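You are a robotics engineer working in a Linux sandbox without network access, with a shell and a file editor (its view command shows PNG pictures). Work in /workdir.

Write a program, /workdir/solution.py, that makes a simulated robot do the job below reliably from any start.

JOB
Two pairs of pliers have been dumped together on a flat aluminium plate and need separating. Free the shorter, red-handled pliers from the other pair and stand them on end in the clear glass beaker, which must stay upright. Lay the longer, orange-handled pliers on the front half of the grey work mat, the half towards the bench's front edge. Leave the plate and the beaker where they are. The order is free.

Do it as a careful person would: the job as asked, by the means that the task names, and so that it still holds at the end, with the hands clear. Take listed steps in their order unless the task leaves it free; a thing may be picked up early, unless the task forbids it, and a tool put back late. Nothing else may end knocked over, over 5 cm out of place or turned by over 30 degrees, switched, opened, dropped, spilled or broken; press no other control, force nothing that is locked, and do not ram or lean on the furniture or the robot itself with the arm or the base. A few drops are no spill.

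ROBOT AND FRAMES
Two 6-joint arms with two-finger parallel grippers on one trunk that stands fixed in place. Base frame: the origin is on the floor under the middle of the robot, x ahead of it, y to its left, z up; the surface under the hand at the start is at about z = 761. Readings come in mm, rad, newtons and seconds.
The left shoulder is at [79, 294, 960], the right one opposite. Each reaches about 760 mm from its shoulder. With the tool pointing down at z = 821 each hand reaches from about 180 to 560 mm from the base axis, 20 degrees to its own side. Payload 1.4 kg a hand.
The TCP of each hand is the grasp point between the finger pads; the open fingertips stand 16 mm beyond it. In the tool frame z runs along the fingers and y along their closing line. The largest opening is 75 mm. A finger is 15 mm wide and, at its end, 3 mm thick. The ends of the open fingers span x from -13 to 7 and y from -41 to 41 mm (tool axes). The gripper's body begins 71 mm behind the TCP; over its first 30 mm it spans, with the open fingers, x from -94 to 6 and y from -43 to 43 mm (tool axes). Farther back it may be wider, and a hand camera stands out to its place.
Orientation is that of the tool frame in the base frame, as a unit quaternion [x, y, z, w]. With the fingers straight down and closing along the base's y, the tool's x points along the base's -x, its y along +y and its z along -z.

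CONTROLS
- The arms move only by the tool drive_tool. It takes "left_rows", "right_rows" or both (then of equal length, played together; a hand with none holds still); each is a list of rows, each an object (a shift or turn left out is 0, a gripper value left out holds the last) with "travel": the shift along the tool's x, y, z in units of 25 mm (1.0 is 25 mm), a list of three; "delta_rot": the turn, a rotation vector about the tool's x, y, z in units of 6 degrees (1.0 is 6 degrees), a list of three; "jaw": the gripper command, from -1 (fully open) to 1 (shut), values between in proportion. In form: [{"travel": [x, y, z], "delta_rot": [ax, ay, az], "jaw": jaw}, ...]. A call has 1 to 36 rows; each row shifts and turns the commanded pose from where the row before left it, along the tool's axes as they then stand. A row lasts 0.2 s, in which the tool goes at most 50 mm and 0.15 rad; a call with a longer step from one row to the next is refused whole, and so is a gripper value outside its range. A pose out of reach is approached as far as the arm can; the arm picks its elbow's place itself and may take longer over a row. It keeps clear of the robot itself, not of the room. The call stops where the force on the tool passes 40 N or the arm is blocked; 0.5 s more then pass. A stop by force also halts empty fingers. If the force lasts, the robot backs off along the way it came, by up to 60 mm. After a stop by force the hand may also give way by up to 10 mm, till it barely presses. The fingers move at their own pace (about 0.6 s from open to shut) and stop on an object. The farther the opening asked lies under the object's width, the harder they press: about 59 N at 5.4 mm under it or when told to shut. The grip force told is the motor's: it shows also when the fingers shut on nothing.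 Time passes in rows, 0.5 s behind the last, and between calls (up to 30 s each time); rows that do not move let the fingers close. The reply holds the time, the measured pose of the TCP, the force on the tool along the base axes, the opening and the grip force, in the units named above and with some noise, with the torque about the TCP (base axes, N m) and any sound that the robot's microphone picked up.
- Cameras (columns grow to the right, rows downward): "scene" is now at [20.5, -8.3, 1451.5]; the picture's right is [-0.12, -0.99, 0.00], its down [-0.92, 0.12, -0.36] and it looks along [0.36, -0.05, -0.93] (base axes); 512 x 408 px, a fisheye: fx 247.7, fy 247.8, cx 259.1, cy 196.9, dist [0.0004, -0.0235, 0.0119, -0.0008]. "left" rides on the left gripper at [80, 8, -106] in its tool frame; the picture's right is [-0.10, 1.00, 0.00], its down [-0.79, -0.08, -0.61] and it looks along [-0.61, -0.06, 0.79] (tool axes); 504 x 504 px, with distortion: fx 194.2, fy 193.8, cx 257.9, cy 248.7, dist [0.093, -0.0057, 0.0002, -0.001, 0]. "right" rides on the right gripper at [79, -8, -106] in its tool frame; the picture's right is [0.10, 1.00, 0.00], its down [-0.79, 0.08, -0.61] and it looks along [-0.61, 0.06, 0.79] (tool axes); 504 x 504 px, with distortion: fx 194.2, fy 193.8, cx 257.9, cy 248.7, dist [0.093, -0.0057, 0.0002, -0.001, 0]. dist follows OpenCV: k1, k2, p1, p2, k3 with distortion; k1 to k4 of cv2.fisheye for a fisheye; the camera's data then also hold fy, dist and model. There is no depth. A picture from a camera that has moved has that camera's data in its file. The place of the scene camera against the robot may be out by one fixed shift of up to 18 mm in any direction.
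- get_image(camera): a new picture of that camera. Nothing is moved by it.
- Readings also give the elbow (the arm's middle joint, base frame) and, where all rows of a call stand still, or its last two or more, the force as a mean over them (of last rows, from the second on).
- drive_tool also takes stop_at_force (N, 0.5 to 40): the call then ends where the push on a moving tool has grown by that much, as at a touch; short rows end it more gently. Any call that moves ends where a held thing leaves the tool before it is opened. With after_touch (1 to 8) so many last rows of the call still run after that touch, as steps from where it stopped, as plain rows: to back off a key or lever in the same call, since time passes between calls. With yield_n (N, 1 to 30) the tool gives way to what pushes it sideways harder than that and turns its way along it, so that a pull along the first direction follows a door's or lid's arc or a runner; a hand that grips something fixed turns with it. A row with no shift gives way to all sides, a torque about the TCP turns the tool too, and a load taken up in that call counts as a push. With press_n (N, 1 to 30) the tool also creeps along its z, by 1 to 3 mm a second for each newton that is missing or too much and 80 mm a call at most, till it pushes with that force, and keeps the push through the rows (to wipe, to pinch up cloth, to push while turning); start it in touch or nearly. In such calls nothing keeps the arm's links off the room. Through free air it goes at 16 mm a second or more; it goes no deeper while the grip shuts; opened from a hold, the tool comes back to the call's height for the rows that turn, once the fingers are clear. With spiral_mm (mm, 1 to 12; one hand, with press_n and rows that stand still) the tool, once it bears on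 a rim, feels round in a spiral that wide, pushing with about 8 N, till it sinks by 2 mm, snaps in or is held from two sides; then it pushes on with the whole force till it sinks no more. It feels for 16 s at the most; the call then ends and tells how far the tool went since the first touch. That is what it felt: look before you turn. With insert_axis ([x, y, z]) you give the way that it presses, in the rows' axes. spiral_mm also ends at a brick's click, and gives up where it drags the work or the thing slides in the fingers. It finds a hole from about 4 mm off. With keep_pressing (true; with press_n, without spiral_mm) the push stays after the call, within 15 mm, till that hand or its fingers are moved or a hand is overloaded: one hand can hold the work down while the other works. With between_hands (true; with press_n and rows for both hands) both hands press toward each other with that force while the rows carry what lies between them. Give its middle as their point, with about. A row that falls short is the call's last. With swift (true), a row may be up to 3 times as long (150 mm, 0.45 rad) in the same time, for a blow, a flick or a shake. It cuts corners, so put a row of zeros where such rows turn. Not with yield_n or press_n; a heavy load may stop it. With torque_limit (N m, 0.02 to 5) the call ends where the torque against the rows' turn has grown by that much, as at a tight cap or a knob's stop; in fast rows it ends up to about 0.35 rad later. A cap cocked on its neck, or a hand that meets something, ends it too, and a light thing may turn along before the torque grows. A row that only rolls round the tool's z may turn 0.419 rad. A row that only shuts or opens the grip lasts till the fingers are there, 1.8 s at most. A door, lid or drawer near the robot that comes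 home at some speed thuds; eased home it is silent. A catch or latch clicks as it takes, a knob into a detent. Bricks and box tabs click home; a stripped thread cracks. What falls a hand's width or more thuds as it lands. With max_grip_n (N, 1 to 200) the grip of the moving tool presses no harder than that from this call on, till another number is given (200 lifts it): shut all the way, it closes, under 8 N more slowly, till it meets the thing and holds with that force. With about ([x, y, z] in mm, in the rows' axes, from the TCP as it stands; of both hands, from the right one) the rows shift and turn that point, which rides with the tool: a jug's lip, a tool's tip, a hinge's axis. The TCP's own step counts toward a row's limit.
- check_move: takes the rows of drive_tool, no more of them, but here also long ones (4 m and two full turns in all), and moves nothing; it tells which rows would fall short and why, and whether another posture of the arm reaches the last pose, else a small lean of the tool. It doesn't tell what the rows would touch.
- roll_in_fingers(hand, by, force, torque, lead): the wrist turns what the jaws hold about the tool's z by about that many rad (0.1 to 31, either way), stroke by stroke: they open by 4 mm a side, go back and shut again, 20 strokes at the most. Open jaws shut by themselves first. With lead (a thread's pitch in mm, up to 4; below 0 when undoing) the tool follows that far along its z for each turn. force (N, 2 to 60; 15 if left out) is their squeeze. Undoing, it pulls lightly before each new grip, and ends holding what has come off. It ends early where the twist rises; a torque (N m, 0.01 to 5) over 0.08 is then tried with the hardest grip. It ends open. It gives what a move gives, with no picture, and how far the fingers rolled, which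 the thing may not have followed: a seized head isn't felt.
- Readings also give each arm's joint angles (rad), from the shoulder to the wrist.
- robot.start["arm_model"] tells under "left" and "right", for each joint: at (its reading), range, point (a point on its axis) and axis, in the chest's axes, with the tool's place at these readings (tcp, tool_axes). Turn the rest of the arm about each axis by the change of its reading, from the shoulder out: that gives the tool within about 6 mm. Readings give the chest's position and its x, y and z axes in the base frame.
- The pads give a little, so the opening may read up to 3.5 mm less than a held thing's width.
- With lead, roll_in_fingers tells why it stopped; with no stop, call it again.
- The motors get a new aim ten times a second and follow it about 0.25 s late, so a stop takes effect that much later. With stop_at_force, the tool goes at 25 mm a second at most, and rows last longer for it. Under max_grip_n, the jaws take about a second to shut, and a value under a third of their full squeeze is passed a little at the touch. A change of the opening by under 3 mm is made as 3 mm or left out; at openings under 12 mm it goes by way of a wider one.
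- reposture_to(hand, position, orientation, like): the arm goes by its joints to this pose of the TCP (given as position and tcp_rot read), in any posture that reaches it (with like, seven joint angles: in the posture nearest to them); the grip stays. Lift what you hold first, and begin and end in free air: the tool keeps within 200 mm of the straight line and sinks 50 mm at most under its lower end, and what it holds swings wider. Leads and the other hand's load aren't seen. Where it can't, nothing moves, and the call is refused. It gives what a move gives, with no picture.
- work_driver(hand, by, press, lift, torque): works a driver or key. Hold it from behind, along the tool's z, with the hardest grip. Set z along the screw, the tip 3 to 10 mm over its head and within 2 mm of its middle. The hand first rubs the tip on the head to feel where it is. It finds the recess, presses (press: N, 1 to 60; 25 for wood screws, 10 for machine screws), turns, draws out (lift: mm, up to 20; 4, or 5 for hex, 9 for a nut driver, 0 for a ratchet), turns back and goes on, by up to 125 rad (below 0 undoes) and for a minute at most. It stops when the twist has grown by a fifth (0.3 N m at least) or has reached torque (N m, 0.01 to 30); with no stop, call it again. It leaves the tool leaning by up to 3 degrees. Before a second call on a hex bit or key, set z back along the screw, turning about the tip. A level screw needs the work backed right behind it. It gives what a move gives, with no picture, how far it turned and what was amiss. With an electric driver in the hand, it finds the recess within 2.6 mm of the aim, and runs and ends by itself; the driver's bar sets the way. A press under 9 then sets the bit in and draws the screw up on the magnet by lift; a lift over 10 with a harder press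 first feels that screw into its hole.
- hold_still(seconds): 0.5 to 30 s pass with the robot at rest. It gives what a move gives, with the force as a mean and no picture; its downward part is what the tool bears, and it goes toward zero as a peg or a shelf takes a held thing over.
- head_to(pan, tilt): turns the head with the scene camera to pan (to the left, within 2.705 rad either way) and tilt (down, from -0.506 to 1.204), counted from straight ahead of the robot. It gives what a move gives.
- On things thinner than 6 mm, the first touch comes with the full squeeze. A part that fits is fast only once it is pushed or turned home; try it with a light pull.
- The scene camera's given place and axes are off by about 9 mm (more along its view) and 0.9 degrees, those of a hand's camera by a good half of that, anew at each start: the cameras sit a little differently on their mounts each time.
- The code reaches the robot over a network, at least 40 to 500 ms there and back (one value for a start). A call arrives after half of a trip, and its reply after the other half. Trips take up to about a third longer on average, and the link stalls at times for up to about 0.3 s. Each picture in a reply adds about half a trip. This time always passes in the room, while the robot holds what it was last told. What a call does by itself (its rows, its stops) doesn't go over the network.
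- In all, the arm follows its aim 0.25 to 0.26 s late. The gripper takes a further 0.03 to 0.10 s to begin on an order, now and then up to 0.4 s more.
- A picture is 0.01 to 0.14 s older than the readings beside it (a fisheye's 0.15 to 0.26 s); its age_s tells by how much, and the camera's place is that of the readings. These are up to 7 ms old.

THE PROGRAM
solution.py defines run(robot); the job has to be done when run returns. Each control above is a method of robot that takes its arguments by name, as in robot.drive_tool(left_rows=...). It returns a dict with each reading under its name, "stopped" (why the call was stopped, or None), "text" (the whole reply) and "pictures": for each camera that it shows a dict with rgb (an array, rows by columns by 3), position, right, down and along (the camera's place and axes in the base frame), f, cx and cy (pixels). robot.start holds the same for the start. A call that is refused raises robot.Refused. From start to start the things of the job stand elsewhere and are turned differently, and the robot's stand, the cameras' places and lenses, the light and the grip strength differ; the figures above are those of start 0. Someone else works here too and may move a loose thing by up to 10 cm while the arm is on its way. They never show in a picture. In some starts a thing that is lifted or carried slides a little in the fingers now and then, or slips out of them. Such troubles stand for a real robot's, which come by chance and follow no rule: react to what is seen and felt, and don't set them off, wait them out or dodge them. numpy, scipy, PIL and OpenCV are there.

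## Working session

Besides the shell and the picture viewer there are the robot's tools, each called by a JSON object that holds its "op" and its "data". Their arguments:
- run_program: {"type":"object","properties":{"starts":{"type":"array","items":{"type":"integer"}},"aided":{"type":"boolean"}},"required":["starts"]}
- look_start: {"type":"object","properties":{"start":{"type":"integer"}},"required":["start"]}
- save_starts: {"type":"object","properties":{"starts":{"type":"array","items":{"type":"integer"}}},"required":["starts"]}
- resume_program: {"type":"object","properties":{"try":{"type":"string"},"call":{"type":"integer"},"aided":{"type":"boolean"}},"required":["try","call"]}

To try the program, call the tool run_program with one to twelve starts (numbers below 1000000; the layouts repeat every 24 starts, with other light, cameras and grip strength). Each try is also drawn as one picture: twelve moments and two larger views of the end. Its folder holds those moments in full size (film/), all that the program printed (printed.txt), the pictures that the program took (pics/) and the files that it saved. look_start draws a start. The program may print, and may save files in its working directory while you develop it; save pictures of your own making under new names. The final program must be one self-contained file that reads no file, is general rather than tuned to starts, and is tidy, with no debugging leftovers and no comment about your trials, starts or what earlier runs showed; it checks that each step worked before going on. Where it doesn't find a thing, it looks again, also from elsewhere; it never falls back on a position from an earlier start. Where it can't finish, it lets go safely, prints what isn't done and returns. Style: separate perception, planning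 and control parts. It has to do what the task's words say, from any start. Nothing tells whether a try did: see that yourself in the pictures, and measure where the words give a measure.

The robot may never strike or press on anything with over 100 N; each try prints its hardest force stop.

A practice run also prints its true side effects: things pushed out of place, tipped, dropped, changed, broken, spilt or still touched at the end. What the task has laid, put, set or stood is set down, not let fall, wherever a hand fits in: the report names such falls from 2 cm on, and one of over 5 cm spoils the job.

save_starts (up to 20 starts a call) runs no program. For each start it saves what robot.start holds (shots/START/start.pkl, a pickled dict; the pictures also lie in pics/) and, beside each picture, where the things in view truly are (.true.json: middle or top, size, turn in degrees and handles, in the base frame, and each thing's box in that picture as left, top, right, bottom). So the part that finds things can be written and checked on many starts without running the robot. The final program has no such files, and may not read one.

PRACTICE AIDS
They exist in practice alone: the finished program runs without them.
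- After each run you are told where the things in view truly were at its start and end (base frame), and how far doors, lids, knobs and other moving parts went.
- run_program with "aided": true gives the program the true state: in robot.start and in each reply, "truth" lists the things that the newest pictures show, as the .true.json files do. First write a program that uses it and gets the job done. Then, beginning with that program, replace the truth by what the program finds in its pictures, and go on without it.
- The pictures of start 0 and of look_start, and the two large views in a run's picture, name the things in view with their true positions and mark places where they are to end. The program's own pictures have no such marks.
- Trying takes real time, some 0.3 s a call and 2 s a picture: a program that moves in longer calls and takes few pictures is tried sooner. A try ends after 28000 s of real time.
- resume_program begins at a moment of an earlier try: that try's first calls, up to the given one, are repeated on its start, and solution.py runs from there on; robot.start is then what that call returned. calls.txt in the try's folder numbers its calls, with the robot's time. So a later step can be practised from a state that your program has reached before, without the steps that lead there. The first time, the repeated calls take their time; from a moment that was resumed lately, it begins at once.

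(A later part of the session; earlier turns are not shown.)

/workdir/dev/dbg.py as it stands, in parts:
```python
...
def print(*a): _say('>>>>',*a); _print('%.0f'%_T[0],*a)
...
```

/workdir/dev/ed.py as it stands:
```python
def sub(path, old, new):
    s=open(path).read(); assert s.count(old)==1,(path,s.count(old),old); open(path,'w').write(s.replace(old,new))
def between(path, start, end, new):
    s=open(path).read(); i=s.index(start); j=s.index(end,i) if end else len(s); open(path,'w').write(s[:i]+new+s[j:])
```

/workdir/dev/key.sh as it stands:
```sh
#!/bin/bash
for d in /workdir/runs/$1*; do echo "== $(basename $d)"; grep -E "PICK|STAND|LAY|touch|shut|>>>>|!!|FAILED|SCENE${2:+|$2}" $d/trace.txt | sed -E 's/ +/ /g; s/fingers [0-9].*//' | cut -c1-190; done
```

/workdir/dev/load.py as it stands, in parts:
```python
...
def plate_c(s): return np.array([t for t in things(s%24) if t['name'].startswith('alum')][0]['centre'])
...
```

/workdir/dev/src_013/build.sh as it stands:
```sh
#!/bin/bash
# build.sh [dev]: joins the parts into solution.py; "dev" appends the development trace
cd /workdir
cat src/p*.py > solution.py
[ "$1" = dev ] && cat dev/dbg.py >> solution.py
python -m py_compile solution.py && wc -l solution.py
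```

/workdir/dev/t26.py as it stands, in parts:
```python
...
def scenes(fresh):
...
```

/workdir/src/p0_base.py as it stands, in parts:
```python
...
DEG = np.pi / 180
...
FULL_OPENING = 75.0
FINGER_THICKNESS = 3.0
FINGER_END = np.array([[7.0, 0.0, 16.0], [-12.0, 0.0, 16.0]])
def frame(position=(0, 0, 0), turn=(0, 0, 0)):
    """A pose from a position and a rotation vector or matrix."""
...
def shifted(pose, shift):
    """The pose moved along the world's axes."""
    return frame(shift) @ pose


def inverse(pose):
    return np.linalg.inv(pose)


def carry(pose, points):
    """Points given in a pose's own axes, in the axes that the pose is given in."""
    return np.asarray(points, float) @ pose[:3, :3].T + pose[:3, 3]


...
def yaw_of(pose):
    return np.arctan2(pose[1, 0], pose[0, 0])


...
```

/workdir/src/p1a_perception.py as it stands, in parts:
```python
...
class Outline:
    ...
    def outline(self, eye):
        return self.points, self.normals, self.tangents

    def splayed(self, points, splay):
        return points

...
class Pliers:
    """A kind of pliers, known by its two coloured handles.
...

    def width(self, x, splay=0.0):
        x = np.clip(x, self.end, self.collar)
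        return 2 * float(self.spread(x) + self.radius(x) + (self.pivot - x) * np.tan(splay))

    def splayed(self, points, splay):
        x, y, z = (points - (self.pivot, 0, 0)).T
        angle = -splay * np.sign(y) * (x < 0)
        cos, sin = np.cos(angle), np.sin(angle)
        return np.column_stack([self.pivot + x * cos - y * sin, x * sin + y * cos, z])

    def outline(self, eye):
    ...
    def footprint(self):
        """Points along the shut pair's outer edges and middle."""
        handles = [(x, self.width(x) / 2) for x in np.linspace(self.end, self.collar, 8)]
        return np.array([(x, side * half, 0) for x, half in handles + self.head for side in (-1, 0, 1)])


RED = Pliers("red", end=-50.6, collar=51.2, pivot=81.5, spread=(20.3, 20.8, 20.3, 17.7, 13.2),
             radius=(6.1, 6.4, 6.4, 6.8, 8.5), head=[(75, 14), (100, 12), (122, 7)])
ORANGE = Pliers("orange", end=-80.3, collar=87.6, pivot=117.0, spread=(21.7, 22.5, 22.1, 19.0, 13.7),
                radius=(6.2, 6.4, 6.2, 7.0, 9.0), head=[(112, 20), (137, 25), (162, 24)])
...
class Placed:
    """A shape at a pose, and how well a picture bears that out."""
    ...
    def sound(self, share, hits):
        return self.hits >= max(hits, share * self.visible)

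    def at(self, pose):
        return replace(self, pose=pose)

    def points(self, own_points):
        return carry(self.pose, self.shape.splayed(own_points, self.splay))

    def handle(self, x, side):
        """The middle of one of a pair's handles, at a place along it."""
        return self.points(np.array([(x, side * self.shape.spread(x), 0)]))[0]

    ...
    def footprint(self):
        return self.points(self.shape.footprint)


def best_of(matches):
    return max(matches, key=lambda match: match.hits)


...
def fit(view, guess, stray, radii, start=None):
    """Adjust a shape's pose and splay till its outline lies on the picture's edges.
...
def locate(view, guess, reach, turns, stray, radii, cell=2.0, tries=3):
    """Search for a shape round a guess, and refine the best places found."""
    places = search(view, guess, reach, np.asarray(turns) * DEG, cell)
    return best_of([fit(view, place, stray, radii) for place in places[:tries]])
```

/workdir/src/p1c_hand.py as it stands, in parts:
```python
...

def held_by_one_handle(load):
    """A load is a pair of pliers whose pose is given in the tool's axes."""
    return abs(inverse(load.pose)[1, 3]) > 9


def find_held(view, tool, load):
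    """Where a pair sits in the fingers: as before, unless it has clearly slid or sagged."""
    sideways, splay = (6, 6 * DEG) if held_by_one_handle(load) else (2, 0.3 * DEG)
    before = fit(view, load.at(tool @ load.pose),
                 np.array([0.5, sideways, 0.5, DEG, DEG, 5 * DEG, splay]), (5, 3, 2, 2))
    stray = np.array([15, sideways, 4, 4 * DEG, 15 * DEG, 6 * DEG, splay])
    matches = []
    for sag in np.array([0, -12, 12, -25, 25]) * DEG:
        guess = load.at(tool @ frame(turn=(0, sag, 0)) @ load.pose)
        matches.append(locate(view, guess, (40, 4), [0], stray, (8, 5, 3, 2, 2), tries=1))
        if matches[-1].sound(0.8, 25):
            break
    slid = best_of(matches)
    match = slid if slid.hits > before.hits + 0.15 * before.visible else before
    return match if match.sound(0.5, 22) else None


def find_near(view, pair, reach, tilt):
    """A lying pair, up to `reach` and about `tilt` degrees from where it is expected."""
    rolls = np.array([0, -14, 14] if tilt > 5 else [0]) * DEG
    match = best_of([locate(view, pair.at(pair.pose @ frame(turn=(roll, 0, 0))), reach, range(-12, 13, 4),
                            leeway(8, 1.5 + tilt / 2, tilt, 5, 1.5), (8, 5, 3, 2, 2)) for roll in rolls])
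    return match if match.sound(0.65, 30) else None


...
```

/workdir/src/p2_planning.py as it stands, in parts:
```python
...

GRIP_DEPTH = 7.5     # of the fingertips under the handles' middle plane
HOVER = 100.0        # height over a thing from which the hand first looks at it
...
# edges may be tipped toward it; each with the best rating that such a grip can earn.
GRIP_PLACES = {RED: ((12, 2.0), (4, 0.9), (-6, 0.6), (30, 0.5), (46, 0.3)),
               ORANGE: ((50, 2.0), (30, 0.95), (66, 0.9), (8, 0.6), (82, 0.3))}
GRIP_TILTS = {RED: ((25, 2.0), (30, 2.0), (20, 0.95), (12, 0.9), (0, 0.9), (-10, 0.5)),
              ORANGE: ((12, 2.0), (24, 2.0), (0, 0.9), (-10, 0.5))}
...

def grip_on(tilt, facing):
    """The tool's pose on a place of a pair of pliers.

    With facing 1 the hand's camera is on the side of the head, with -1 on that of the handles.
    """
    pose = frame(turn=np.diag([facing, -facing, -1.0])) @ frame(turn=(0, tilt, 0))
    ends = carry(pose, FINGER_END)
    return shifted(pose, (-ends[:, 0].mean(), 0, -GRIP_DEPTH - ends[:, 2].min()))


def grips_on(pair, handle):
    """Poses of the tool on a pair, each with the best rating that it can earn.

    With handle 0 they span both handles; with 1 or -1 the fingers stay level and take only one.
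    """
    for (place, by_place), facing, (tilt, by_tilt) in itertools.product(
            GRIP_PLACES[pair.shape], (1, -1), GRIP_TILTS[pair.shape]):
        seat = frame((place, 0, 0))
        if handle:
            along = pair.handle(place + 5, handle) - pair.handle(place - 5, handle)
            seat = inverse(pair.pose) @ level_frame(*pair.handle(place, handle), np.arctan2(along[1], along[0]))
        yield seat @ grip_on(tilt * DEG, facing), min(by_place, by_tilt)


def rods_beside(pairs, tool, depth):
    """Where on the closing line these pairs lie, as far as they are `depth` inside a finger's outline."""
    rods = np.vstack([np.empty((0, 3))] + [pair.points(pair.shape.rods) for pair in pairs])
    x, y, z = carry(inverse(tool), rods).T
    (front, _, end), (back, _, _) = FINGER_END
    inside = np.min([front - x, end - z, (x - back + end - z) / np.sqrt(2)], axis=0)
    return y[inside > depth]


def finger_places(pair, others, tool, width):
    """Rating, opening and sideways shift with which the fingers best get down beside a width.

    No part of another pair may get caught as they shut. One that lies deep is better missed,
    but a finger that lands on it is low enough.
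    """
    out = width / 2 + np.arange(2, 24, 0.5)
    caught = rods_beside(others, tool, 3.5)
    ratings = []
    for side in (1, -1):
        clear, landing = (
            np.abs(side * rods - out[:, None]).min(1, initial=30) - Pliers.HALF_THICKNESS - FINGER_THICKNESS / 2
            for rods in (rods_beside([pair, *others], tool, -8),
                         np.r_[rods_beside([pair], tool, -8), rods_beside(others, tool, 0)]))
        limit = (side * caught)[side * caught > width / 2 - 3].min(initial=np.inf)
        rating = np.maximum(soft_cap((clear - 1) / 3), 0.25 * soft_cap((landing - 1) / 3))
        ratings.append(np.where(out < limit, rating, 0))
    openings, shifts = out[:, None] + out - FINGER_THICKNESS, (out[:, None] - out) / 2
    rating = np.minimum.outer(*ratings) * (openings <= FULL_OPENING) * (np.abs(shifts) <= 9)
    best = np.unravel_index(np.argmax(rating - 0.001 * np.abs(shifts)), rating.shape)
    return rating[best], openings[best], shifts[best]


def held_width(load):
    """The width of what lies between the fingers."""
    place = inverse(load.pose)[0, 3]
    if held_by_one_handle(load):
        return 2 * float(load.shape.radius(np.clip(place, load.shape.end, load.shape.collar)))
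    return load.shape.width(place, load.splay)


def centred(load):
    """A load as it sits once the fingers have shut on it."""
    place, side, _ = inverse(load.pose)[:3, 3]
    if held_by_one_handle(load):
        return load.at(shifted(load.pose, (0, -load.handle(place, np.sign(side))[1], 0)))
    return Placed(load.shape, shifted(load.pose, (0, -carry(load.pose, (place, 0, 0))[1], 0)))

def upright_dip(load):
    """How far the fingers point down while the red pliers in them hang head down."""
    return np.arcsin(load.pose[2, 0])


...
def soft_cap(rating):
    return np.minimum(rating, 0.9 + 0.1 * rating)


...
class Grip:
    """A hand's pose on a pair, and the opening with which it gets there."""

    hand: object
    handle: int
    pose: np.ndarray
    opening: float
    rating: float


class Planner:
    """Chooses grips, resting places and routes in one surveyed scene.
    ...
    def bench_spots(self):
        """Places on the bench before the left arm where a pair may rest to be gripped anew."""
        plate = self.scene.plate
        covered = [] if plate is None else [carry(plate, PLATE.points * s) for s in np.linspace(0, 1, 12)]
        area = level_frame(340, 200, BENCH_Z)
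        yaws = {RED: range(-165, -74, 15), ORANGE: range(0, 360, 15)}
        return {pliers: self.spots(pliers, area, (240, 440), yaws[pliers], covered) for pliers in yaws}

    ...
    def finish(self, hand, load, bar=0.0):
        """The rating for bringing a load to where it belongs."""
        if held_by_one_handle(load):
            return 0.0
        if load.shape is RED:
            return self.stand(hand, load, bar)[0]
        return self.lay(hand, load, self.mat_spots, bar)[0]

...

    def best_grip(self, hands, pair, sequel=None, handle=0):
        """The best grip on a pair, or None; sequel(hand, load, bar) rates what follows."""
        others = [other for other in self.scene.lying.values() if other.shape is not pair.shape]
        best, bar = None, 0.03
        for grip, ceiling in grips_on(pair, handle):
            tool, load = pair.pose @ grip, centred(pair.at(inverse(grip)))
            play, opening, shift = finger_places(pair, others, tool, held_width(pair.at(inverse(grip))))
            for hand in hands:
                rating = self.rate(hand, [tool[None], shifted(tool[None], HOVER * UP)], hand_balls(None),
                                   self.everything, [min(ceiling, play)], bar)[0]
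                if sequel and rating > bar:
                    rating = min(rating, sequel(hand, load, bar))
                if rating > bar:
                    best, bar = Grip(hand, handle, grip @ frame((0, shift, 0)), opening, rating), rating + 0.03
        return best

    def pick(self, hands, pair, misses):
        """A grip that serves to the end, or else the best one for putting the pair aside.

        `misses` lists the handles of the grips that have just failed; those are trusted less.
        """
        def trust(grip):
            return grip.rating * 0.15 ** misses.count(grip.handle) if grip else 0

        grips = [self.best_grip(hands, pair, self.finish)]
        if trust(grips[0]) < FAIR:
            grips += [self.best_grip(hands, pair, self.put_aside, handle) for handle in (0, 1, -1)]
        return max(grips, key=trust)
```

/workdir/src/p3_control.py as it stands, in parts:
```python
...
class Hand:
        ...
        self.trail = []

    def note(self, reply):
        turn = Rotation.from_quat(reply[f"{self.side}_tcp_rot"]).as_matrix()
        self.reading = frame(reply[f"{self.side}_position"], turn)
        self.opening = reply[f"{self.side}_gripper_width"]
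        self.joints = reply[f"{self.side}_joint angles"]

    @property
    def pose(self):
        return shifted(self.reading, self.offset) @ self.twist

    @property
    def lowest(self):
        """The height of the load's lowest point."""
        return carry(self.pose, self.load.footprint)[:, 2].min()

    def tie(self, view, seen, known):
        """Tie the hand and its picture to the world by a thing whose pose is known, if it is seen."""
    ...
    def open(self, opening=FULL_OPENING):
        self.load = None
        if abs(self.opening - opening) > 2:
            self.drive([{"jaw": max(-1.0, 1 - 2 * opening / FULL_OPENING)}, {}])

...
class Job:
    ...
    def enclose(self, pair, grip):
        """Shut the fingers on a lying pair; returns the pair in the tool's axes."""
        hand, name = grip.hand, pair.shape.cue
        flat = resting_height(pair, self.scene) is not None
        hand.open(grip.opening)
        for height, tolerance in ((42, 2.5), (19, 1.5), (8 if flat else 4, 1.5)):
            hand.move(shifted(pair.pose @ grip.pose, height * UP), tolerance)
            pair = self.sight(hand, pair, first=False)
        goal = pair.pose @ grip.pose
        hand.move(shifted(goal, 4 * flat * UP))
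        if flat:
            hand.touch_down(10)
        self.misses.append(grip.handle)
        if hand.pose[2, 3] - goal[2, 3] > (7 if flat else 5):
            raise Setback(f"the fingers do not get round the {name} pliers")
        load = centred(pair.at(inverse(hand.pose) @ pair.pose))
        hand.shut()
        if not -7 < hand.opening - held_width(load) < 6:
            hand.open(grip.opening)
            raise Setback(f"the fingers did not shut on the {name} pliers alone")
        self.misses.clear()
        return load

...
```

```bash
cd /workdir && dev/key.sh 017 | cut -c1-170 | awk '/^==/{c=0} {c++; if (c<75) print}' | head -230
```

```text
== 017_start11
 8.3 #3 SCENE plate [417.8 116.1] rim [ 441.9 -110.9] stands False {'orange': [421, 156, 776, -90, 0, 70], 'red': [429, 157, 788, -92, 1, 94]}
 8.3 PICK red ['finish'] ('0.83', 'left', 12, 1, 25, -4.8, 75)
 18.0 PICK red ['finish'] ('0.77', 'left', 12, 1, 25, -6.0, 75)
 32.1 shut 52.8 
 42.8 >>>> Setback: induced.
 47.7 #9 SCENE plate [417.8 116.2] rim [ 442.2 -110.6] stands False {'orange': [425, 155, 776, -90, 0, 61], 'red': [424, 170, 788, -80, 0, 93]}
 47.7 PICK red ['finish'] ('1.02', 'left', 12, 1, 25, 0.0, 75)
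 56.7 #10 near FAILED 23/20 [425.2 156.1 775.6] [-90.1 -1.5 -1.1] splay 0.3
 56.7 PICK red ['finish'] ('1.02', 'left', 12, 1, 25, 2.0, 75)
 72.7 shut 53.8 
 83.5 >>>> Setback: induced.
 88.6 #15 SCENE plate [418. 116.1] rim [ 442.3 -110.9] stands False {'orange': [427, 155, 776, -91, 0, 65], 'red': [423, 147, 788, -84, 0, 93]}
 88.6 PICK red ['finish'] ('1.02', 'left', 12, 1, 25, 2.8, 75)
 98.0 PICK red ['finish'] ('1.02', 'left', 12, 1, 25, 4.0, 75)
110.7 shut 53.5 
122.6 >>>> Setback: induced.
127.5 #21 SCENE plate [418. 116.5] rim [ 442.3 -110.6] stands False {'orange': [430, 156, 776, -92, 0, 68], 'red': [441, 166, 788, -96, 1, 92]}
127.5 PICK red ['finish'] ('0.32', 'left', 12, 1, 25, -5.0, 75)
137.0 PICK red ['finish'] None
137.0 PICK red ['put_aside', 0] ('0.50', 'left', 30, 1, -10, -8.0, 75)
137.0 PICK red ['put_aside', 1] ('0.90', 'left', 11, 1, -4, 21.2, 32)
137.0 PICK red ['put_aside', -1] ('1.02', 'left', 12, 1, 17, -22.8, 42)
157.7 shut 26.3 
158.9 >>>> Setback: the fingers did not shut on the red pliers alone.
167.8 #26 SCENE plate [418.1 116.5] rim [ 442.2 -110.5] stands False {'orange': [434, 155, 776, -95, 0, 66], 'red': [442, 167, 788, -96, 1, 92]}
167.8 PICK red ['finish'] ('0.71', 'left', 4, 1, 30, -4.0, 75)
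178.2 PICK red ['finish'] None
178.2 PICK red ['put_aside', 0] ('0.50', 'left', 30, 1, -10, -7.0, 75)
178.2 PICK red ['put_aside', 1] ('0.90', 'left', 11, 1, -4, 21.4, 32)
178.2 PICK red ['put_aside', -1] ('1.03', 'left', 12, 1, 17, -21.1, 41)
196.1 shut 13.3 
199.9 #31 held FAILED 14/60 change [ 3.4 -1.5 -2. ] [ 1.8 -8.3 -1.3] grip at [13.7 22.8 8.9] splay 0.4
199.9 LAY 1.07 (array([343.5, 300.5, 769. ]), array([-120., 0., 0.]))
203.5 #32 held FAILED 14/60 change [ 2.6 -2.8 -2.6] [ 2.5 -7.6 -1.7] grip at [14.8 23.8 9.7] splay 1.4
205.9 #33 held FAILED 19/67 change [22.4 -8.2 1.8] [ 10.5 -20.9 -5.6] grip at [ 0.7 30.1 9.7] splay 3.5
208.7 #34 held FAILED 14/61 change [ 1.5 -1.9 -2.5] [ 1.8 -6. -1.3] grip at [15.3 23.1 9.8] splay 0.8
215.4 touch True lowest z 774.7 ypr [-120. 0. -0.1] lag [4.5 0.3 6.2]
215.4 #35 held FAILED 15/64 change [ 16.3 -10.6 -0.3] [ 12. -15.7 -5.4] grip at [ 7.6 31.2 9.8] splay 4.8
225.4 #36 SCENE plate [418.1 116.2] rim [ 442.3 -110.7] stands False {'orange': [432, 155, 776, -95, 1, 94], 'red': [350, 345, 769, -108, 11, 89]}
225.4 PICK red [] ('0.30', 'left', 46, -1, 25, 0.0, 75)
239.3 PICK red [] ('0.28', 'left', 46, -1, 25, 0.0, 74)
241.8 #38 near FAILED 3/94 [344.9 330.4 768.4] [-119.8 -0. -0. ] splay 11.3
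241.8 >>>> Setback: the red pliers are not where they were.
253.1 #39 SCENE plate [418.1 116.1] rim [ 442.3 -110.8] stands False {'orange': [432, 155, 776, -95, 1, 94], 'red': [404, 375, 769, -165, 10, 89]}
253.1 PICK red [] ('0.30', 'left', 46, 1, -10, 0.0, 75)
259.6 PICK red [] ('0.23', 'left', 46, 1, -10, 0.0, 75)
266.8 #42 plate FAILED 38/40
266.8 #42 ground FAILED 42/92
271.4 #43 plate FAILED 35/38
271.4 #43 ground FAILED 40/82
277.6 touch True tips z 777.1 lag [ 1.9 2.1 22.9]
277.6 >>>> Setback: the fingers do not get round the red pliers.
285.9 #44 SCENE plate [418.1 116.1] rim [ 442.2 -110.7] stands False {'orange': [432, 155, 776, -95, 1, 94], 'red': [404, 374, 769, -166, 9, 89]}
285.9 PICK red ['finish'] None
285.9 PICK red ['put_aside', 0] ('0.30', 'left', 46, 1, -10, 0.0, 74)
285.9 PICK red ['put_aside', 1] ('0.90', 'left', 16, 1, 9, 30.7, 57)
285.9 PICK red ['put_aside', -1] ('0.90', 'left', 16, 1, 9, -30.7, 57)
294.1 PICK red ['finish'] None
294.1 PICK red ['put_aside', 0] ('0.28', 'left', 46, 1, -10, 0.0, 74)
294.1 PICK red ['put_aside', 1] ('0.90', 'left', 16, 1, 11, 31.5, 57)
294.1 PICK red ['put_aside', -1] ('0.90', 'left', 16, 1, 12, -31.6, 57)
314.1 touch True tips z 762.6 lag [ 3.1 0.8 12.7]
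315.7 shut 13.2 
320.1 !! drive_tool stopped in row 6 (left hand): the held thing left the tool; the commanded pose is now the measured one | []
320.1 >>>> Setback: the red pliers have slipped out of the fingers.
324.2 #49 SCENE plate [418.2 116.2] rim [ 442.3 -110.6] stands False {'orange': [432, 155, 776, -95, 1, 94], 'red': [428, 338, 769, -167, 0, 88]}
324.2 PICK red ['finish'] ('0.54', 'left', 12, 1, 12, 0.0, 75)
332.5 PICK red ['finish'] ('0.55', 'left', 12, 1, 12, 0.0, 74)
344.9 touch True tips z 761.0 lag [-0.2 -1.1 12. ]
346.3 shut 53.4 
350.1 STAND 0.54 -90 dip 12
365.4 #57 rim FAILED 23/52 [ 5.9 2.5 -1. ] [0. 1.3 2.9]
376.3 touch True lowest z 759.9 ypr [ -31.6 88.4 -121.6] lag [-2.5 0.2 -5.4]
== 017_start17
 8.3 #3 SCENE plate [353.8 123.7] rim [ 337. -274.] stands False {'orange': [356, 164, 776, -89, 0, 81], 'red': [365, 164, 787, -91, 1, 93]}
 8.3 PICK red ['finish'] ('0.92', 'left', 12, 1, 30, -5.0, 75)
 16.3 PICK red ['finish'] ('0.72', 'left', 12, 1, 20, -6.0, 75)
 28.7 shut 52.9 
 38.8 >>>> Setback: induced.
 43.8 #9 SCENE plate [353.6 123.9] rim [ 337.1 -273.6] stands False {'orange': [362, 164, 776, -91, 0, 81], 'red': [347, 156, 787, -81, -1, 91]}
 43.8 PICK red ['finish'] ('0.38', 'left', 12, 1, 25, 8.8, 75)
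 51.5 PICK red ['finish'] ('0.10', 'left', 12, 1, 12, 7.7, 75)
 51.5 PICK red ['put_aside', 0] ('0.50', 'left', 30, 1, 0, 7.0, 75)
 51.5 PICK red ['put_aside', 1] ('1.01', 'left', 12, 1, 17, 25.1, 41)
 51.5 PICK red ['put_aside', -1] ('0.69', 'left', 3, 1, 5, -21.6, 49)
 76.6 shut 23.8 
 77.8 >>>> Setback: the fingers did not shut on the red pliers alone.
 86.9 #14 SCENE plate [353.4 124.4] rim [ 336.9 -274. ] stands False {'orange': [360, 163, 776, -89, 0, 82], 'red': [345, 158, 788, -81, -1, 88]}
 86.9 PICK red ['finish'] ('0.38', 'left', 12, 1, 25, 8.8, 75)
 96.0 PICK red ['finish'] None
 96.0 PICK red ['put_aside', 0] ('0.61', 'left', 12, -1, 12, 7.0, 75)
 96.0 PICK red ['put_aside', 1] ('1.02', 'left', 12, 1, 17, 23.9, 39)
 96.0 PICK red ['put_aside', -1] ('0.90', 'left', 4, 1, 18, -22.0, 48)
110.1 shut 13.4 
121.2 >>>> Setback: induced.
126.4 #20 SCENE plate [353.7 123.8] rim [ 337.7 -274.3] stands False {'orange': [375, 159, 775, -101, 11, 80], 'red': [338, 173, 787, -88, 13, 92]}
126.4 PICK red ['finish'] None
126.4 PICK red ['put_aside', 0] None
126.4 PICK red ['put_aside', 1] ('0.95', 'left', 18, -1, 22, 33.3, 45)
126.4 PICK red ['put_aside', -1] ('0.76', 'left', 10, -1, 2, -37.7, 23)
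142.2 PICK red ['finish'] None
142.2 PICK red ['put_aside', 0] None
142.2 PICK red ['put_aside', 1] ('0.90', 'left', 17, 1, -11, 33.5, 39)
142.2 PICK red ['put_aside', -1] ('0.60', 'left', 0, 1, 14, -41.5, 24)
153.7 PICK red ['finish'] None
153.7 PICK red ['put_aside', 0] None
153.7 PICK red ['put_aside', 1] ('0.90', 'left', 17, 1, -6, 33.8, 39)
153.7 PICK red ['put_aside', -1] ('0.60', 'left', 1, 1, 18, -41.1, 25)
165.9 shut 13.4 
169.8 #26 held FAILED 15/62 change [-0.7 0.7 2.2] [0.4 5.5 3.9] grip at [21. 33.7 5.4] splay 12.0
177.6 >>>> Setback: induced.
182.8 #27 SCENE plate [353.4 123.6] rim [ 337.7 -274.2] stands False {'orange': [375, 159, 775, -101, 10, 77], 'red': [382, 155, 787, -99, 13, 94]}
182.8 PICK red ['finish'] None
182.8 PICK red ['put_aside', 0] None
182.8 PICK red ['put_aside', 1] ('0.95', 'left', 18, -1, 25, 33.3, 48)
182.8 PICK red ['put_aside', -1] ('1.01', 'left', 18, 1, 24, -35.6, 57)
193.9 PICK red ['finish'] None
193.9 PICK red ['put_aside', 0] None
193.9 PICK red ['put_aside', 1] ('0.90', 'left', 17, 1, -4, 33.8, 57)
193.9 PICK red ['put_aside', -1] ('1.02', 'left', 18, 1, 20, -35.0, 57)
207.6 #31 plate FAILED 39/52
211.5 shut 13.4 
215.3 #32 held FAILED 13/61 change [0.2 0.8 0.3] [-1.7 0.9 -0.2] grip at [ 15.5 -35. 11.9] splay 12.5
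215.3 LAY 1.07 (array([328.4, 317.4, 769. ]), array([-165., 0., 0.]))
234.1 touch True lowest z 769.0 ypr [-164.6 -0.5 0.4] lag [3.6 0.2 2.8]
243.2 #37 SCENE plate [353. 123.6] rim [ 337.1 -274. ] stands False {'orange': [373, 160, 776, -92, 5, 94], 'red': [363, 326, 769, -163, 11, 90]}
243.2 PICK red [] None
243.2 >>>> Setback: no hand has a useful grip on the red pliers.
248.9 #38 SCENE plate [353.3 123.2] rim [ 337.3 -273.9] stands False {'orange': [374, 160, 776, -93, 5, 94], 'red': [362, 325, 769, -163, 11, 90]}
248.9 PICK red [] None
248.9 >>>> Setback: no hand has a useful grip on the red pliers.
254.9 #39 SCENE plate [353.3 123.3] rim [ 337.2 -273.8] stands False {'orange': [374, 160, 776, -93, 5, 94], 'red': [363, 325, 769, -163, 11, 90]}
254.9 PICK red [] None
254.9 >>>> Setback: no hand has a useful grip on the red pliers.
261.4 #40 SCENE plate [353.2 123.5] rim [ 336.9 -273.6] stands False {'orange': [373, 160, 776, -93, 5, 94], 'red': [363, 325, 769, -163, 11, 90]}
261.4 PICK red [] None
261.4 >>>> Setback: no hand has a useful grip on the red pliers.
266.6 #41 SCENE plate [353.1 123.6] rim [ 337.1 -273.9] stands False {'orange': [373, 160, 776, -93, 5, 94], 'red': [363, 325, 769, -163, 11, 90]}
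266.6 PICK red [] None
266.6 >>>> Setback: no hand has a useful grip on the red pliers.
272.3 #42 SCENE plate [353.2 123.5] rim [ 337. -274.1] stands False {'orange': [374, 160, 776, -92, 5, 94], 'red': [363, 326, 769, -163, 12, 89]}
272.3 PICK red [] None
272.3 >>>> Setback: no hand has a useful grip on the red pliers.
277.6 #43 SCENE plate [353.3 123. ] rim [ 337.4 -274.1] stands False {'orange': [374, 159, 776, -93, 5, 94], 'red': [363, 325, 769, -163, 11, 89]}
277.6 PICK red [] None
277.6 >>>> Setback: no hand has a useful grip on the red pliers.
283.4 #44 SCENE plate [353.3 123.1] rim [ 337.6 -274.2] stands False {'orange': [374, 160, 776, -92, 5, 94], 'red': [363, 325, 769, -163, 11, 90]}
== 017_start6
 7.9 #3 SCENE plate [372.1 66.1] rim [ 296.5 -140.1] stands False {'orange': [375, 106, 776, -89, 0, 76], 'red': [383, 106, 788, -91, 0, 93]}
 7.9 PICK red ['finish'] ('1.01', 'left', 12, 1, 25, -4.8, 75)
 16.4 PICK red ['finish'] ('0.63', 'left', 12, 1, 25, -5.8, 75)
 36.6 shut 53.4 
 47.5 >>>> Setback: induced.
 52.8 #9 SCENE plate [373.1 66.7] rim [ 296.3 -139.6] stands False {'orange': [377, 106, 776, -91, 0, 78], 'red': [365, 118, 787, -87, -2, 92]}
 52.8 PICK red ['finish'] ('0.81', 'left', 12, 1, 20, 8.5, 75)
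 60.9 PICK red ['finish'] None
 60.9 PICK red ['put_aside', 0] ('0.50', 'left', 30, 1, 0, 7.5, 75)
 60.9 PICK red ['put_aside', 1] ('0.95', 'left', 12, 1, 13, 23.2, 41)
 60.9 PICK red ['put_aside', -1] ('0.90', 'left', 11, -1, 16, -21.6, 35)
 81.0 shut 26.5 
 82.4 >>>> Setback: the fingers did not shut on the red pliers alone.
 92.3 #14 SCENE plate [373.3 66.3] rim [ 296.4 -139.8] stands False {'orange': [378, 106, 776, -90, 0, 81], 'red': [365, 117, 788, -85, -1, 94]}
 92.3 PICK red ['finish'] ('0.38', 'left', 12, 1, 25, 8.5, 75)
101.7 PICK red ['finish'] None
101.7 PICK red ['put_aside', 0] ('0.50', 'left', 30, -1, -10, 7.2, 75)
101.7 PICK red ['put_aside', 1] ('0.90', 'left', 13, 1, 6, 24.3, 41)
101.7 PICK red ['put_aside', -1] ('0.90', 'left', 12, -1, 15, -22.8, 40)
114.8 PICK red ['finish'] None
114.8 PICK red ['put_aside', 0] None
114.8 PICK red ['put_aside', 1] ('0.50', 'left', 31, 1, 19, 20.1, 38)
114.8 PICK red ['put_aside', -1] ('0.90', 'left', 12, -1, 11, -24.3, 35)
135.8 shut 13.6 
138.1 !! drive_tool stopped in row 7 (left hand): the held thing left the tool; the commanded pose is now the measured one | []
138.1 >>>> Setback: the red pliers have slipped out of the fingers.
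146.0 #20 SCENE plate [373.3 66.3] rim [ 296.2 -139.8] stands False {'orange': [378, 106, 776, -90, 0, 74], 'red': [374, 120, 787, -97, 12, 91]}
146.0 PICK red ['finish'] None
146.0 PICK red ['put_aside', 0] ('0.11', 'left', 46, -1, 25, 0.2, 75)
146.0 PICK red ['put_aside', 1] ('0.95', 'left', 17, -1, 23, 32.0, 47)
146.0 PICK red ['put_aside', -1] ('0.90', 'left', 17, -1, 15, -32.7, 57)
164.3 PICK red ['finish'] None
164.3 PICK red ['put_aside', 0] ('0.29', 'left', 46, -1, 25, 0.0, 74)
164.3 PICK red ['put_aside', 1] ('0.95', 'left', 16, -1, 28, 33.1, 48)
164.3 PICK red ['put_aside', -1] ('0.50', 'left', 16, -1, 2, -33.2, 57)
186.2 shut 14.3 
190.4 !! drive_tool stopped in row 5 (left hand): the held thing left the tool; the commanded pose is now the measured one | []
190.4 >>>> Setback: the red pliers have slipped out of the fingers.
200.5 #25 SCENE plate [373.4 67. ] rim [ 296.1 -139. ] stands False {'orange': [381, 107, 776, -91, 0, 77], 'red': [391, 121, 788, -86, 6, 94]}
200.5 PICK red ['finish'] None
200.5 PICK red ['put_aside', 0] ('0.30', 'left', 46, -1, 0, -4.8, 75)
200.5 PICK red ['put_aside', 1] ('0.90', 'left', 14, 1, -2, 26.0, 57)
200.5 PICK red ['put_aside', -1] ('0.90', 'left', 15, -1, 14, -31.0, 43)
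212.1 PICK red ['finish'] None
212.1 PICK red ['put_aside', 0] ('0.30', 'left', 46, -1, 0, 0.0, 74)
212.1 PICK red ['put_aside', 1] ('0.33', 'left', 33, 1, 5, 22.9, 44)
212.1 PICK red ['put_aside', -1] ('0.90', 'left', 16, -1, 14, -34.7, 44)
223.7 #27 plate FAILED 65/93
223.7 PICK red ['finish'] None
223.7 PICK red ['put_aside', 0] ('0.30', 'left', 46, 1, -10, 0.0, 75)
223.7 PICK red ['put_aside', 1] ('0.30', 'left', -2, 1, -15, 30.8, 19)
223.7 PICK red ['put_aside', -1] ('0.90', 'left', 17, -1, 12, -35.8, 44)
230.3 #28 plate FAILED 47/71
241.4 shut 14.6 
254.5 >>>> Setback: induced.
261.6 #32 SCENE plate [373.7 66.9] rim [ 296.2 -139.4] stands False {'orange': [384, 109, 776, -92, 1, 71], 'red': [359, 117, 788, -78, 13, 93]}
261.6 PICK red ['finish'] None
261.6 PICK red ['put_aside', 0] None
261.6 PICK red ['put_aside', 1] ('0.93', 'left', 18, -1, 21, 34.6, 41)
261.6 PICK red ['put_aside', -1] ('0.90', 'left', 18, -1, 13, -34.3, 26)
276.4 #33 plate FAILED 63/92
276.4 PICK red ['finish'] None
276.4 PICK red ['put_aside', 0] ('0.18', 'left', 46, -1, 20, 0.0, 75)
276.4 PICK red ['put_aside', 1] ('0.95', 'left', 18, -1, 22, 35.8, 42)
276.4 PICK red ['put_aside', -1] ('0.90', 'left', 9, -1, 7, -35.6, 26)
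295.7 shut 13.3 
297.8 !! drive_tool stopped in row 7 (left hand): the held thing left the tool; the commanded pose is now the measured one | []
297.8 >>>> Setback: the red pliers have slipped out of the fingers.
306.6 #37 SCENE plate [373.7 66.5] rim [ 296.2 -139.8] stands False {'orange': [383, 108, 776, -91, 1, 73], 'red': [378, 120, 788, -91, 0, 94]}
306.6 PICK red ['finish'] ('1.01', 'left', 12, 1, 25, 4.2, 75)
317.1 #38 near FAILED 19/15 [380.6 107.2 775.1] [-91.8 -1. 0.8] splay 0.8
317.1 PICK red ['finish'] ('1.00', 'left', 12, 1, 25, 5.0, 75)
333.8 shut 53.7 
```

```bash
cd /workdir && cat dev/show.py dev/common.py
```

```text
# show.py RUN n1,n2,.. [cols] [zoom] [box]
from load import *
import sys
def trace(run): return pickle.load(open(glob.glob(f'/workdir/runs/{run}/trace.pkl')[0],'rb'))
SH={'red':RED,'orange':ORANGE,'line':RIM,'grey':PLATE}
def PL(d): return d and Placed(SH[d['cue']],d['pose'],d['splay'],d['hits'],d['visible'])
def overlay(L,n,zoom=1,box=None):
    E=[e for e in L if e['n']==n and 'pic' in e]; v=View(E[0]['pic']); o=np.array(box[:2] if box else (0,0))
    im=v.rgb if box is None else v.rgb[box[1]:box[3],box[0]:box[2]]; im=cv2.resize(im,None,fx=zoom,fy=zoom,interpolation=cv2.INTER_CUBIC if zoom>1 else cv2.INTER_AREA)
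    for e in E:
        v.pose=e['pose']; it=[]
        if 'm' in e and (e['kind']!='standing' or e['m']['hits']>30): it=[(PL(e['m']),(255,0,255) if e['kind']=='plate' else (0,255,0))]
        if e['kind']=='look': it=[(Placed(Outline.fingertips(e['opening']),e['tool']),(0,255,255))]
        if e['kind']=='ground': it=[(Placed(Outline('grey',e['pts'],e['pts']),np.eye(4)),(255,0,255))]
        if e['kind']=='scene' and e['scene']:
            s=e['scene']; it=[(p,(0,255,0)) for p in[Placed(MAT,s['mat']),Placed(PLATE,s['plate']),Placed(RIM,s['rim'])]+[PL(p) for p in s['lying']] if p.pose is not None]
        for m,col in it:
            for p in (v.project(carry(m.pose,m.shape.splayed(m.shape.outline(carry(inverse(m.pose),v.eye))[0],m.splay)))-o+.5)*zoom-.5: cv2.circle(im,tuple(int(a) for a in np.round(p)),1 if zoom>=.8 and not v.fisheye else 0,col,-1)
    cv2.putText(im,str(n),(4,16),0,.6,(255,255,0),2); return im
if __name__=='__main__':
    a=sys.argv; L=trace(a[1])['log']; box=tuple(map(int,a[5].split(','))) if len(a)>5 else None
    sheet([overlay(L,int(n),float(a[4]) if len(a)>4 else 1,box) for n in a[2].split(',')],int(a[3]) if len(a)>3 else 4)
import json,pickle,numpy as np
def things(s):
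    out={}
    for c in ['scene','left','right']:
        d=json.load(open(f'/workdir/shots/{s}/pics/000_{c}.true.json'))
        for t in d['things']:
            key=(t['name'],tuple(t.get('centre',t.get('top'))))
            out.setdefault(key,t)
    return list(out.values())
def start(s): return pickle.load(open(f'/workdir/shots/{s}/start.pkl','rb'))
```

```bash
cd /workdir && cp -r src dev/src_017 && cat > /tmp/e1.py <<'EOF'
exec(open('dev/ed.py').read())
P1='src/p1a_perception.py'; PC='src/p1c_hand.py'; P2='src/p2_planning.py'; P3='src/p3_control.py'
between(P1,'    def width(self, x, splay=0.0):','    def splayed(self, points, splay):\n        x, y, z','''    def width(self, x, splay=0.0):
        """Across both handles or, well beyond them, across the head."""
        if x > self.collar + 15:
            half = np.interp(x, *np.transpose(self.head))
        else:
            x = np.clip(x, self.end, self.collar)
            half = self.spread(x) + self.radius(x)
        return 2 * float(half + abs(self.pivot - x) * np.tan(splay))

''')
between(P1,'    def handle(self, x, side):','    @property\n    def footprint(self):\n        return self.points','')
between(PC,'def held_by_one_handle(load):','def find_near','''def find_held(view, tool, load):
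    """Where a pair sits in the fingers: as before, unless it has clearly slid or sagged.

    A load is a pair of pliers whose pose is given in the tool's axes.
    """
    before = fit(view, load.at(tool @ load.pose),
                 np.array([0.5, 2, 0.5, DEG, DEG, 5 * DEG, 0.3 * DEG]), (5, 3, 2, 2))
    stray = np.array([15, 2, 4, 4 * DEG, 15 * DEG, 6 * DEG, 0.3 * DEG])
    matches = []
    for sag in np.array([0, -12, 12, -25, 25]) * DEG:
        guess = load.at(tool @ frame(turn=(0, sag, 0)) @ load.pose)
        matches.append(locate(view, guess, (40, 4), [0], stray, (8, 5, 3, 2, 2), tries=1))
        if matches[-1].sound(0.8, 25):
            break
    slid = best_of(matches)
    match = slid if slid.hits > before.hits + 0.15 * before.visible else before
    return match if match.sound(0.5, 22) else None


''')
between(P2,'GRIP_PLACES = ','GRIP_TILTS','''GRIP_PLACES = {(RED, "handles"): ((12, 2.0), (4, 0.9), (-6, 0.6), (30, 0.5), (46, 0.3)),
               (RED, "head"): ((86, 0.9), (98, 0.6)),
               (ORANGE, "handles"): ((50, 2.0), (30, 0.95), (66, 0.9), (8, 0.6), (82, 0.3)),
               (ORANGE, "head"): ()}
''')
between(P2,'def grip_on(tilt, facing):','def rods_beside','''def grips_on(pliers, part):
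    """Poses of the tool on a pair's handles or head, each with the best rating that it can earn.

    With facing 1 the hand's camera is on the side of the head, with -1 on that of the handles.
    """
    for (place, by_place), facing, (tilt, by_tilt) in itertools.product(
            GRIP_PLACES[pliers, part], (1, -1), GRIP_TILTS[pliers]):
        pose = frame(turn=np.diag([facing, -facing, -1.0])) @ frame(turn=(0, tilt * DEG, 0))
        ends = carry(pose, FINGER_END)
        shift = (place - ends[:, 0].mean(), 0, -GRIP_DEPTH[part] - ends[:, 2].min())
        yield shifted(pose, shift), min(by_place, by_tilt)


''')
sub(P2,'GRIP_DEPTH = 7.5     # of the fingertips under the handles\' middle plane','GRIP_DEPTH = {"handles": 7.5, "head": 6.0}  # of the fingertips under the pair\'s middle plane')
between(P2,'def finger_places','def upright_dip','''def finger_places(pair, others, tool, width):
    """Rating, opening and sideways shift with which the fingers best get down beside a width.

    Another pair must not be caught as they shut, be it by one finger deep beside it or by
    both. Where it lies deep it is better missed, but a finger that lands on it is low enough.
    """
    out = width / 2 + np.arange(2, 24, 0.5)
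    own, own_depth = rods_beside([pair], tool)
    other, depth = rods_beside(others, tool)
    ratings, swept = [], []
    for side in (1, -1):
        clear, landing = (
            np.abs(side * np.r_[own[own_depth > -8], other[depth > least]] - out[:, None]).min(1, initial=30)
            - Pliers.HALF_THICKNESS - FINGER_THICKNESS / 2 for least in (-8, 0))
        ratings.append(np.maximum(soft_cap((clear - 1) / 3), 0.4 * soft_cap((landing - 1) / 3)))
        in_the_way = (side * other > width / 2 - 5) & (side * other < out[:, None])
        swept.append(np.where(in_the_way, depth, -20).max(1, initial=-20))
    free = (np.maximum.outer(*swept) < 3.5) * np.interp(np.minimum.outer(*swept), [-7, -3], [1, 0.1])
    openings, shifts = out[:, None] + out - FINGER_THICKNESS, (out[:, None] - out) / 2
    rating = np.minimum.outer(*ratings) * free * (openings <= FULL_OPENING) * (np.abs(shifts) <= 9)
    best = np.unravel_index(np.argmax(rating - 0.001 * np.abs(shifts)), rating.shape)
    return rating[best], openings[best], shifts[best]


def held_width(load):
    """The width of what lies between the fingers."""
    return load.shape.width(inverse(load.pose)[0, 3], load.splay)


def centred(load):
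    """A load as it sits once the fingers have shut on it."""
    middle = carry(load.pose, (inverse(load.pose)[0, 3], 0, 0))
    return Placed(load.shape, shifted(load.pose, (0, -middle[1], 0)))


''')
between(P2,'def rods_beside','def finger_places','''def rods_beside(pairs, tool):
    """Where points of these pairs lie on the closing line, and how deep inside a finger's outline."""
    rods = np.vstack([np.empty((0, 3))] + [pair.points(pair.shape.rods) for pair in pairs])
    x, y, z = carry(inverse(tool), rods).T
    (front, _, end), (back, _, _) = FINGER_END
    return y, np.min([front - x, end - z, (x - back + end - z) / np.sqrt(2)], axis=0)


''')
sub(P2,'    handle: int\n','    part: str\n')
sub(P2,'''        if held_by_one_handle(load):
            return 0.0
        if load.shape is RED:''','''        if load.shape is RED:''')
sub(P2,'def best_grip(self, hands, pair, sequel=None, handle=0):','def best_grip(self, hands, pair, sequel, part="handles"):')
sub(P2,'grips_on(pair, handle)','grips_on(pair.shape, part)')
sub(P2,'Grip(hand, handle, grip','Grip(hand, part, grip')
sub(P2,'`misses` lists the handles of the grips that have just failed; those are trusted less.','`misses` lists the parts on which a grip has just failed; those are trusted less.')
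sub(P2,'misses.count(grip.handle)','misses.count(grip.part)')
sub(P2,'self.put_aside, handle) for handle in (0, 1, -1)]','self.put_aside, part) for part in GRIP_DEPTH]')
sub(P3,'grip.handle','grip.part')
EOF
python /tmp/e1.py && src/build.sh && cat dev/load.py && cat > dev/t47.py <<'EOF'
# regrip rating over bench spots
from t26 import *
for n,sc,hands in scenes(0):
    if n not in (0,11,17,1,7): continue
    del sc.lying[RED]; P=Planner(sc); print(n,plate_c(n)[:2])
    poses,r=P.bench_spots[RED]
    rng=np.random.default_rng(0)
    for yaw in (-165,-135,-105,-90,-75,-60):
        idx=[i for i in range(len(poses)) if abs(yaw_of(poses[i])/DEG-yaw)<1 and r[i]>.9]
        out=[]
        for i in rng.permutation(idx)[:6]:
            pr=Placed(RED,poses[i]); g=P.best_grip(hands[:1],pr,P.finish); out.append('(%d,%d) %.2f'%(*poses[i][:2,3],g.rating if g else 0))
        print('  ',yaw,len(idx),*out)
EOF
cd dev && time python t47.py
```

```text
1597 solution.py
import pickle,glob,numpy as np
np.set_printoptions(precision=1,suppress=True,linewidth=200)
exec(''.join(open(f).read() for f in sorted(glob.glob('/workdir/src/p*.py'))))
def truth(r):
    t=r['truth']; return {x['name']:x for x in (t['things'] if isinstance(t,dict) else t)}
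def toolpose(r,h): return frame(r[h+'_position'],Rotation.from_quat(r[h+'_tcp_rot']).as_matrix())
def logs(pat): 
    for f in sorted(glob.glob(f'/workdir/runs/{pat}/log.pkl')): yield f.split('/')[-2],pickle.load(open(f,'rb'))
def draw(v,items,zoom=1,box=None):
    im=v.rgb if box is None else v.rgb[box[1]:box[3],box[0]:box[2]]; o=np.array(box[:2] if box else (0,0))
    im=cv2.resize(im,None,fx=zoom,fy=zoom,interpolation=cv2.INTER_CUBIC)
    for sh,pose in items:
        for p in (v.project(carry(pose,sh.outline(carry(inverse(pose),v.eye))[0]))-o+.5)*zoom-.5: cv2.circle(im,tuple(int(a) for a in np.round(p)),0 if zoom<2 else 1,(0,255,0),-1)
    return im
def sheet(ims,cols,out='/workdir/dev/a.png'):
    from PIL import Image
    h=max(i.shape[0] for i in ims); w=max(i.shape[1] for i in ims)
    ims=[np.pad(i,((0,h-i.shape[0]),(0,w-i.shape[1]),(0,0))) for i in ims]; ims+=[ims[0]*0]*(-len(ims)%cols)
    Image.fromarray(np.vstack([np.hstack(ims[i:i+cols]) for i in range(0,len(ims),cols)])).save(out)
def ypr(T): return Rotation.from_matrix(T[:3,:3]).as_euler('ZYX',degrees=True)
from common import things
def beaker_xy(s):
    T={t['name']:t for t in things(s%24)}
    return np.array(T['beaker']['top'][:2]) if 'beaker' in T else np.array(T['lab beaker']['centre'][:2]) if 'lab beaker' in T else np.array([np.nan]*2)
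def plate_c(s): return np.array([t for t in things(s%24) if t['name'].startswith('alum')][0]['centre'])
def num(n): return int(n.split('start')[1])
def parked(lg):
    r=lg['log'][0][1]; return r['pictures']['scene'] if 'pictures' in r else r['pic']
0 [320.  80.]
   -165 150 (356,320) 0.94 (372,308) 0.55 (356,348) 0.88 (388,332) 0.55 (380,308) 0.55 (372,276) 0.00
   -135 150 (364,328) 0.55 (392,320) 0.55 (340,324) 0.95 (336,336) 0.72 (376,320) 0.57 (360,348) 0.55
   -105 103 (324,344) 0.77 (380,352) 0.11 (332,348) 0.53 (348,348) 0.57 (372,344) 0.55 (384,352) 0.00
   -90 150 (404,328) 0.55 (416,260) 0.89 (412,324) 0.55 (412,344) 0.00 (404,352) 0.00 (412,312) 0.55
   -75 150 (384,316) 1.02 (392,348) 0.55 (400,292) 1.02 (380,348) 0.53 (396,300) 1.02 (404,280) 1.02
   -60 0
1 [420.  30.]
   -165 0
   -135 74 (388,292) 0.95 (388,236) 1.01 (392,340) 0.55 (388,272) 0.92 (392,324) 0.71 (392,220) 1.01
   -105 150 (368,304) 1.02 (340,316) 0.67 (344,336) 0.84 (340,336) 0.68 (336,224) 0.60 (368,336) 0.95
   -90 150 (332,244) 0.36 (396,304) 1.02 (400,336) 0.83 (328,240) 0.23 (360,352) 1.01 (412,344) 0.55
   -75 150 (376,344) 1.02 (380,340) 1.02 (356,284) 0.95 (364,316) 1.02 (360,332) 1.01 (388,316) 1.02
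   -60 0
7 [320.  30.]
   -165 150 (384,328) 0.00 (388,284) 0.55 (364,316) 0.32 (376,364) 0.00 (372,320) 0.13 (356,284) 0.93
   -135 150 (356,348) 0.00 (340,316) 0.00 (332,288) 0.55 (340,340) 0.00 (364,284) 0.55 (364,264) 0.65
   -105 150 (392,296) 0.00 (348,320) 0.34 (308,340) 0.29 (404,344) 0.00 (400,312) 0.00 (344,316) 0.53
   -90 150 (320,344) 0.04 (304,340) 0.55 (376,316) 0.00 (276,316) 0.95 (332,304) 0.83 (416,188) 0.46
   -75 150 (360,316) 0.55 (396,216) 0.99 (288,300) 1.02 (344,320) 0.55 (384,336) 0.38 (384,340) 0.29
   -60 0
11 [420. 130.]
   -165 0
   -135 64 (380,316) 0.95 (388,332) 0.93 (376,308) 0.95 (384,308) 0.95 (376,304) 0.95 (376,332) 0.95
   -105 140 (332,292) 0.84 (348,324) 1.02 (324,320) 0.60 (336,304) 0.92 (340,304) 1.01 (352,332) 1.02
   -90 146 (324,300) 0.51 (312,336) 0.12 (320,352) 0.34 (312,272) 0.13 (312,348) 0.09 (328,320) 0.67
   -75 0
   -60 0
17 [370. 130.]
   -165 150 (372,304) 0.00 (372,328) 0.53 (364,332) 0.65 (364,340) 0.63 (384,320) 0.31 (376,312) 0.15
   -135 79 (360,344) 0.95 (336,348) 0.95 (340,324) 0.96 (392,352) 0.59 (344,348) 0.95 (340,340) 0.95
   -105 54 (276,336) 0.76 (284,340) 1.00 (276,348) 0.76 (280,332) 0.90 (276,344) 0.76 (288,340) 1.02
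   -90 17 (260,356) 0.18 (260,332) 0.18 (260,336) 0.20 (264,348) 0.29 (260,340) 0.20 (260,344) 0.18
   -75 0
   -60 0
real	0m22.224s
user	0m20.891s
sys	0m0.331s
```

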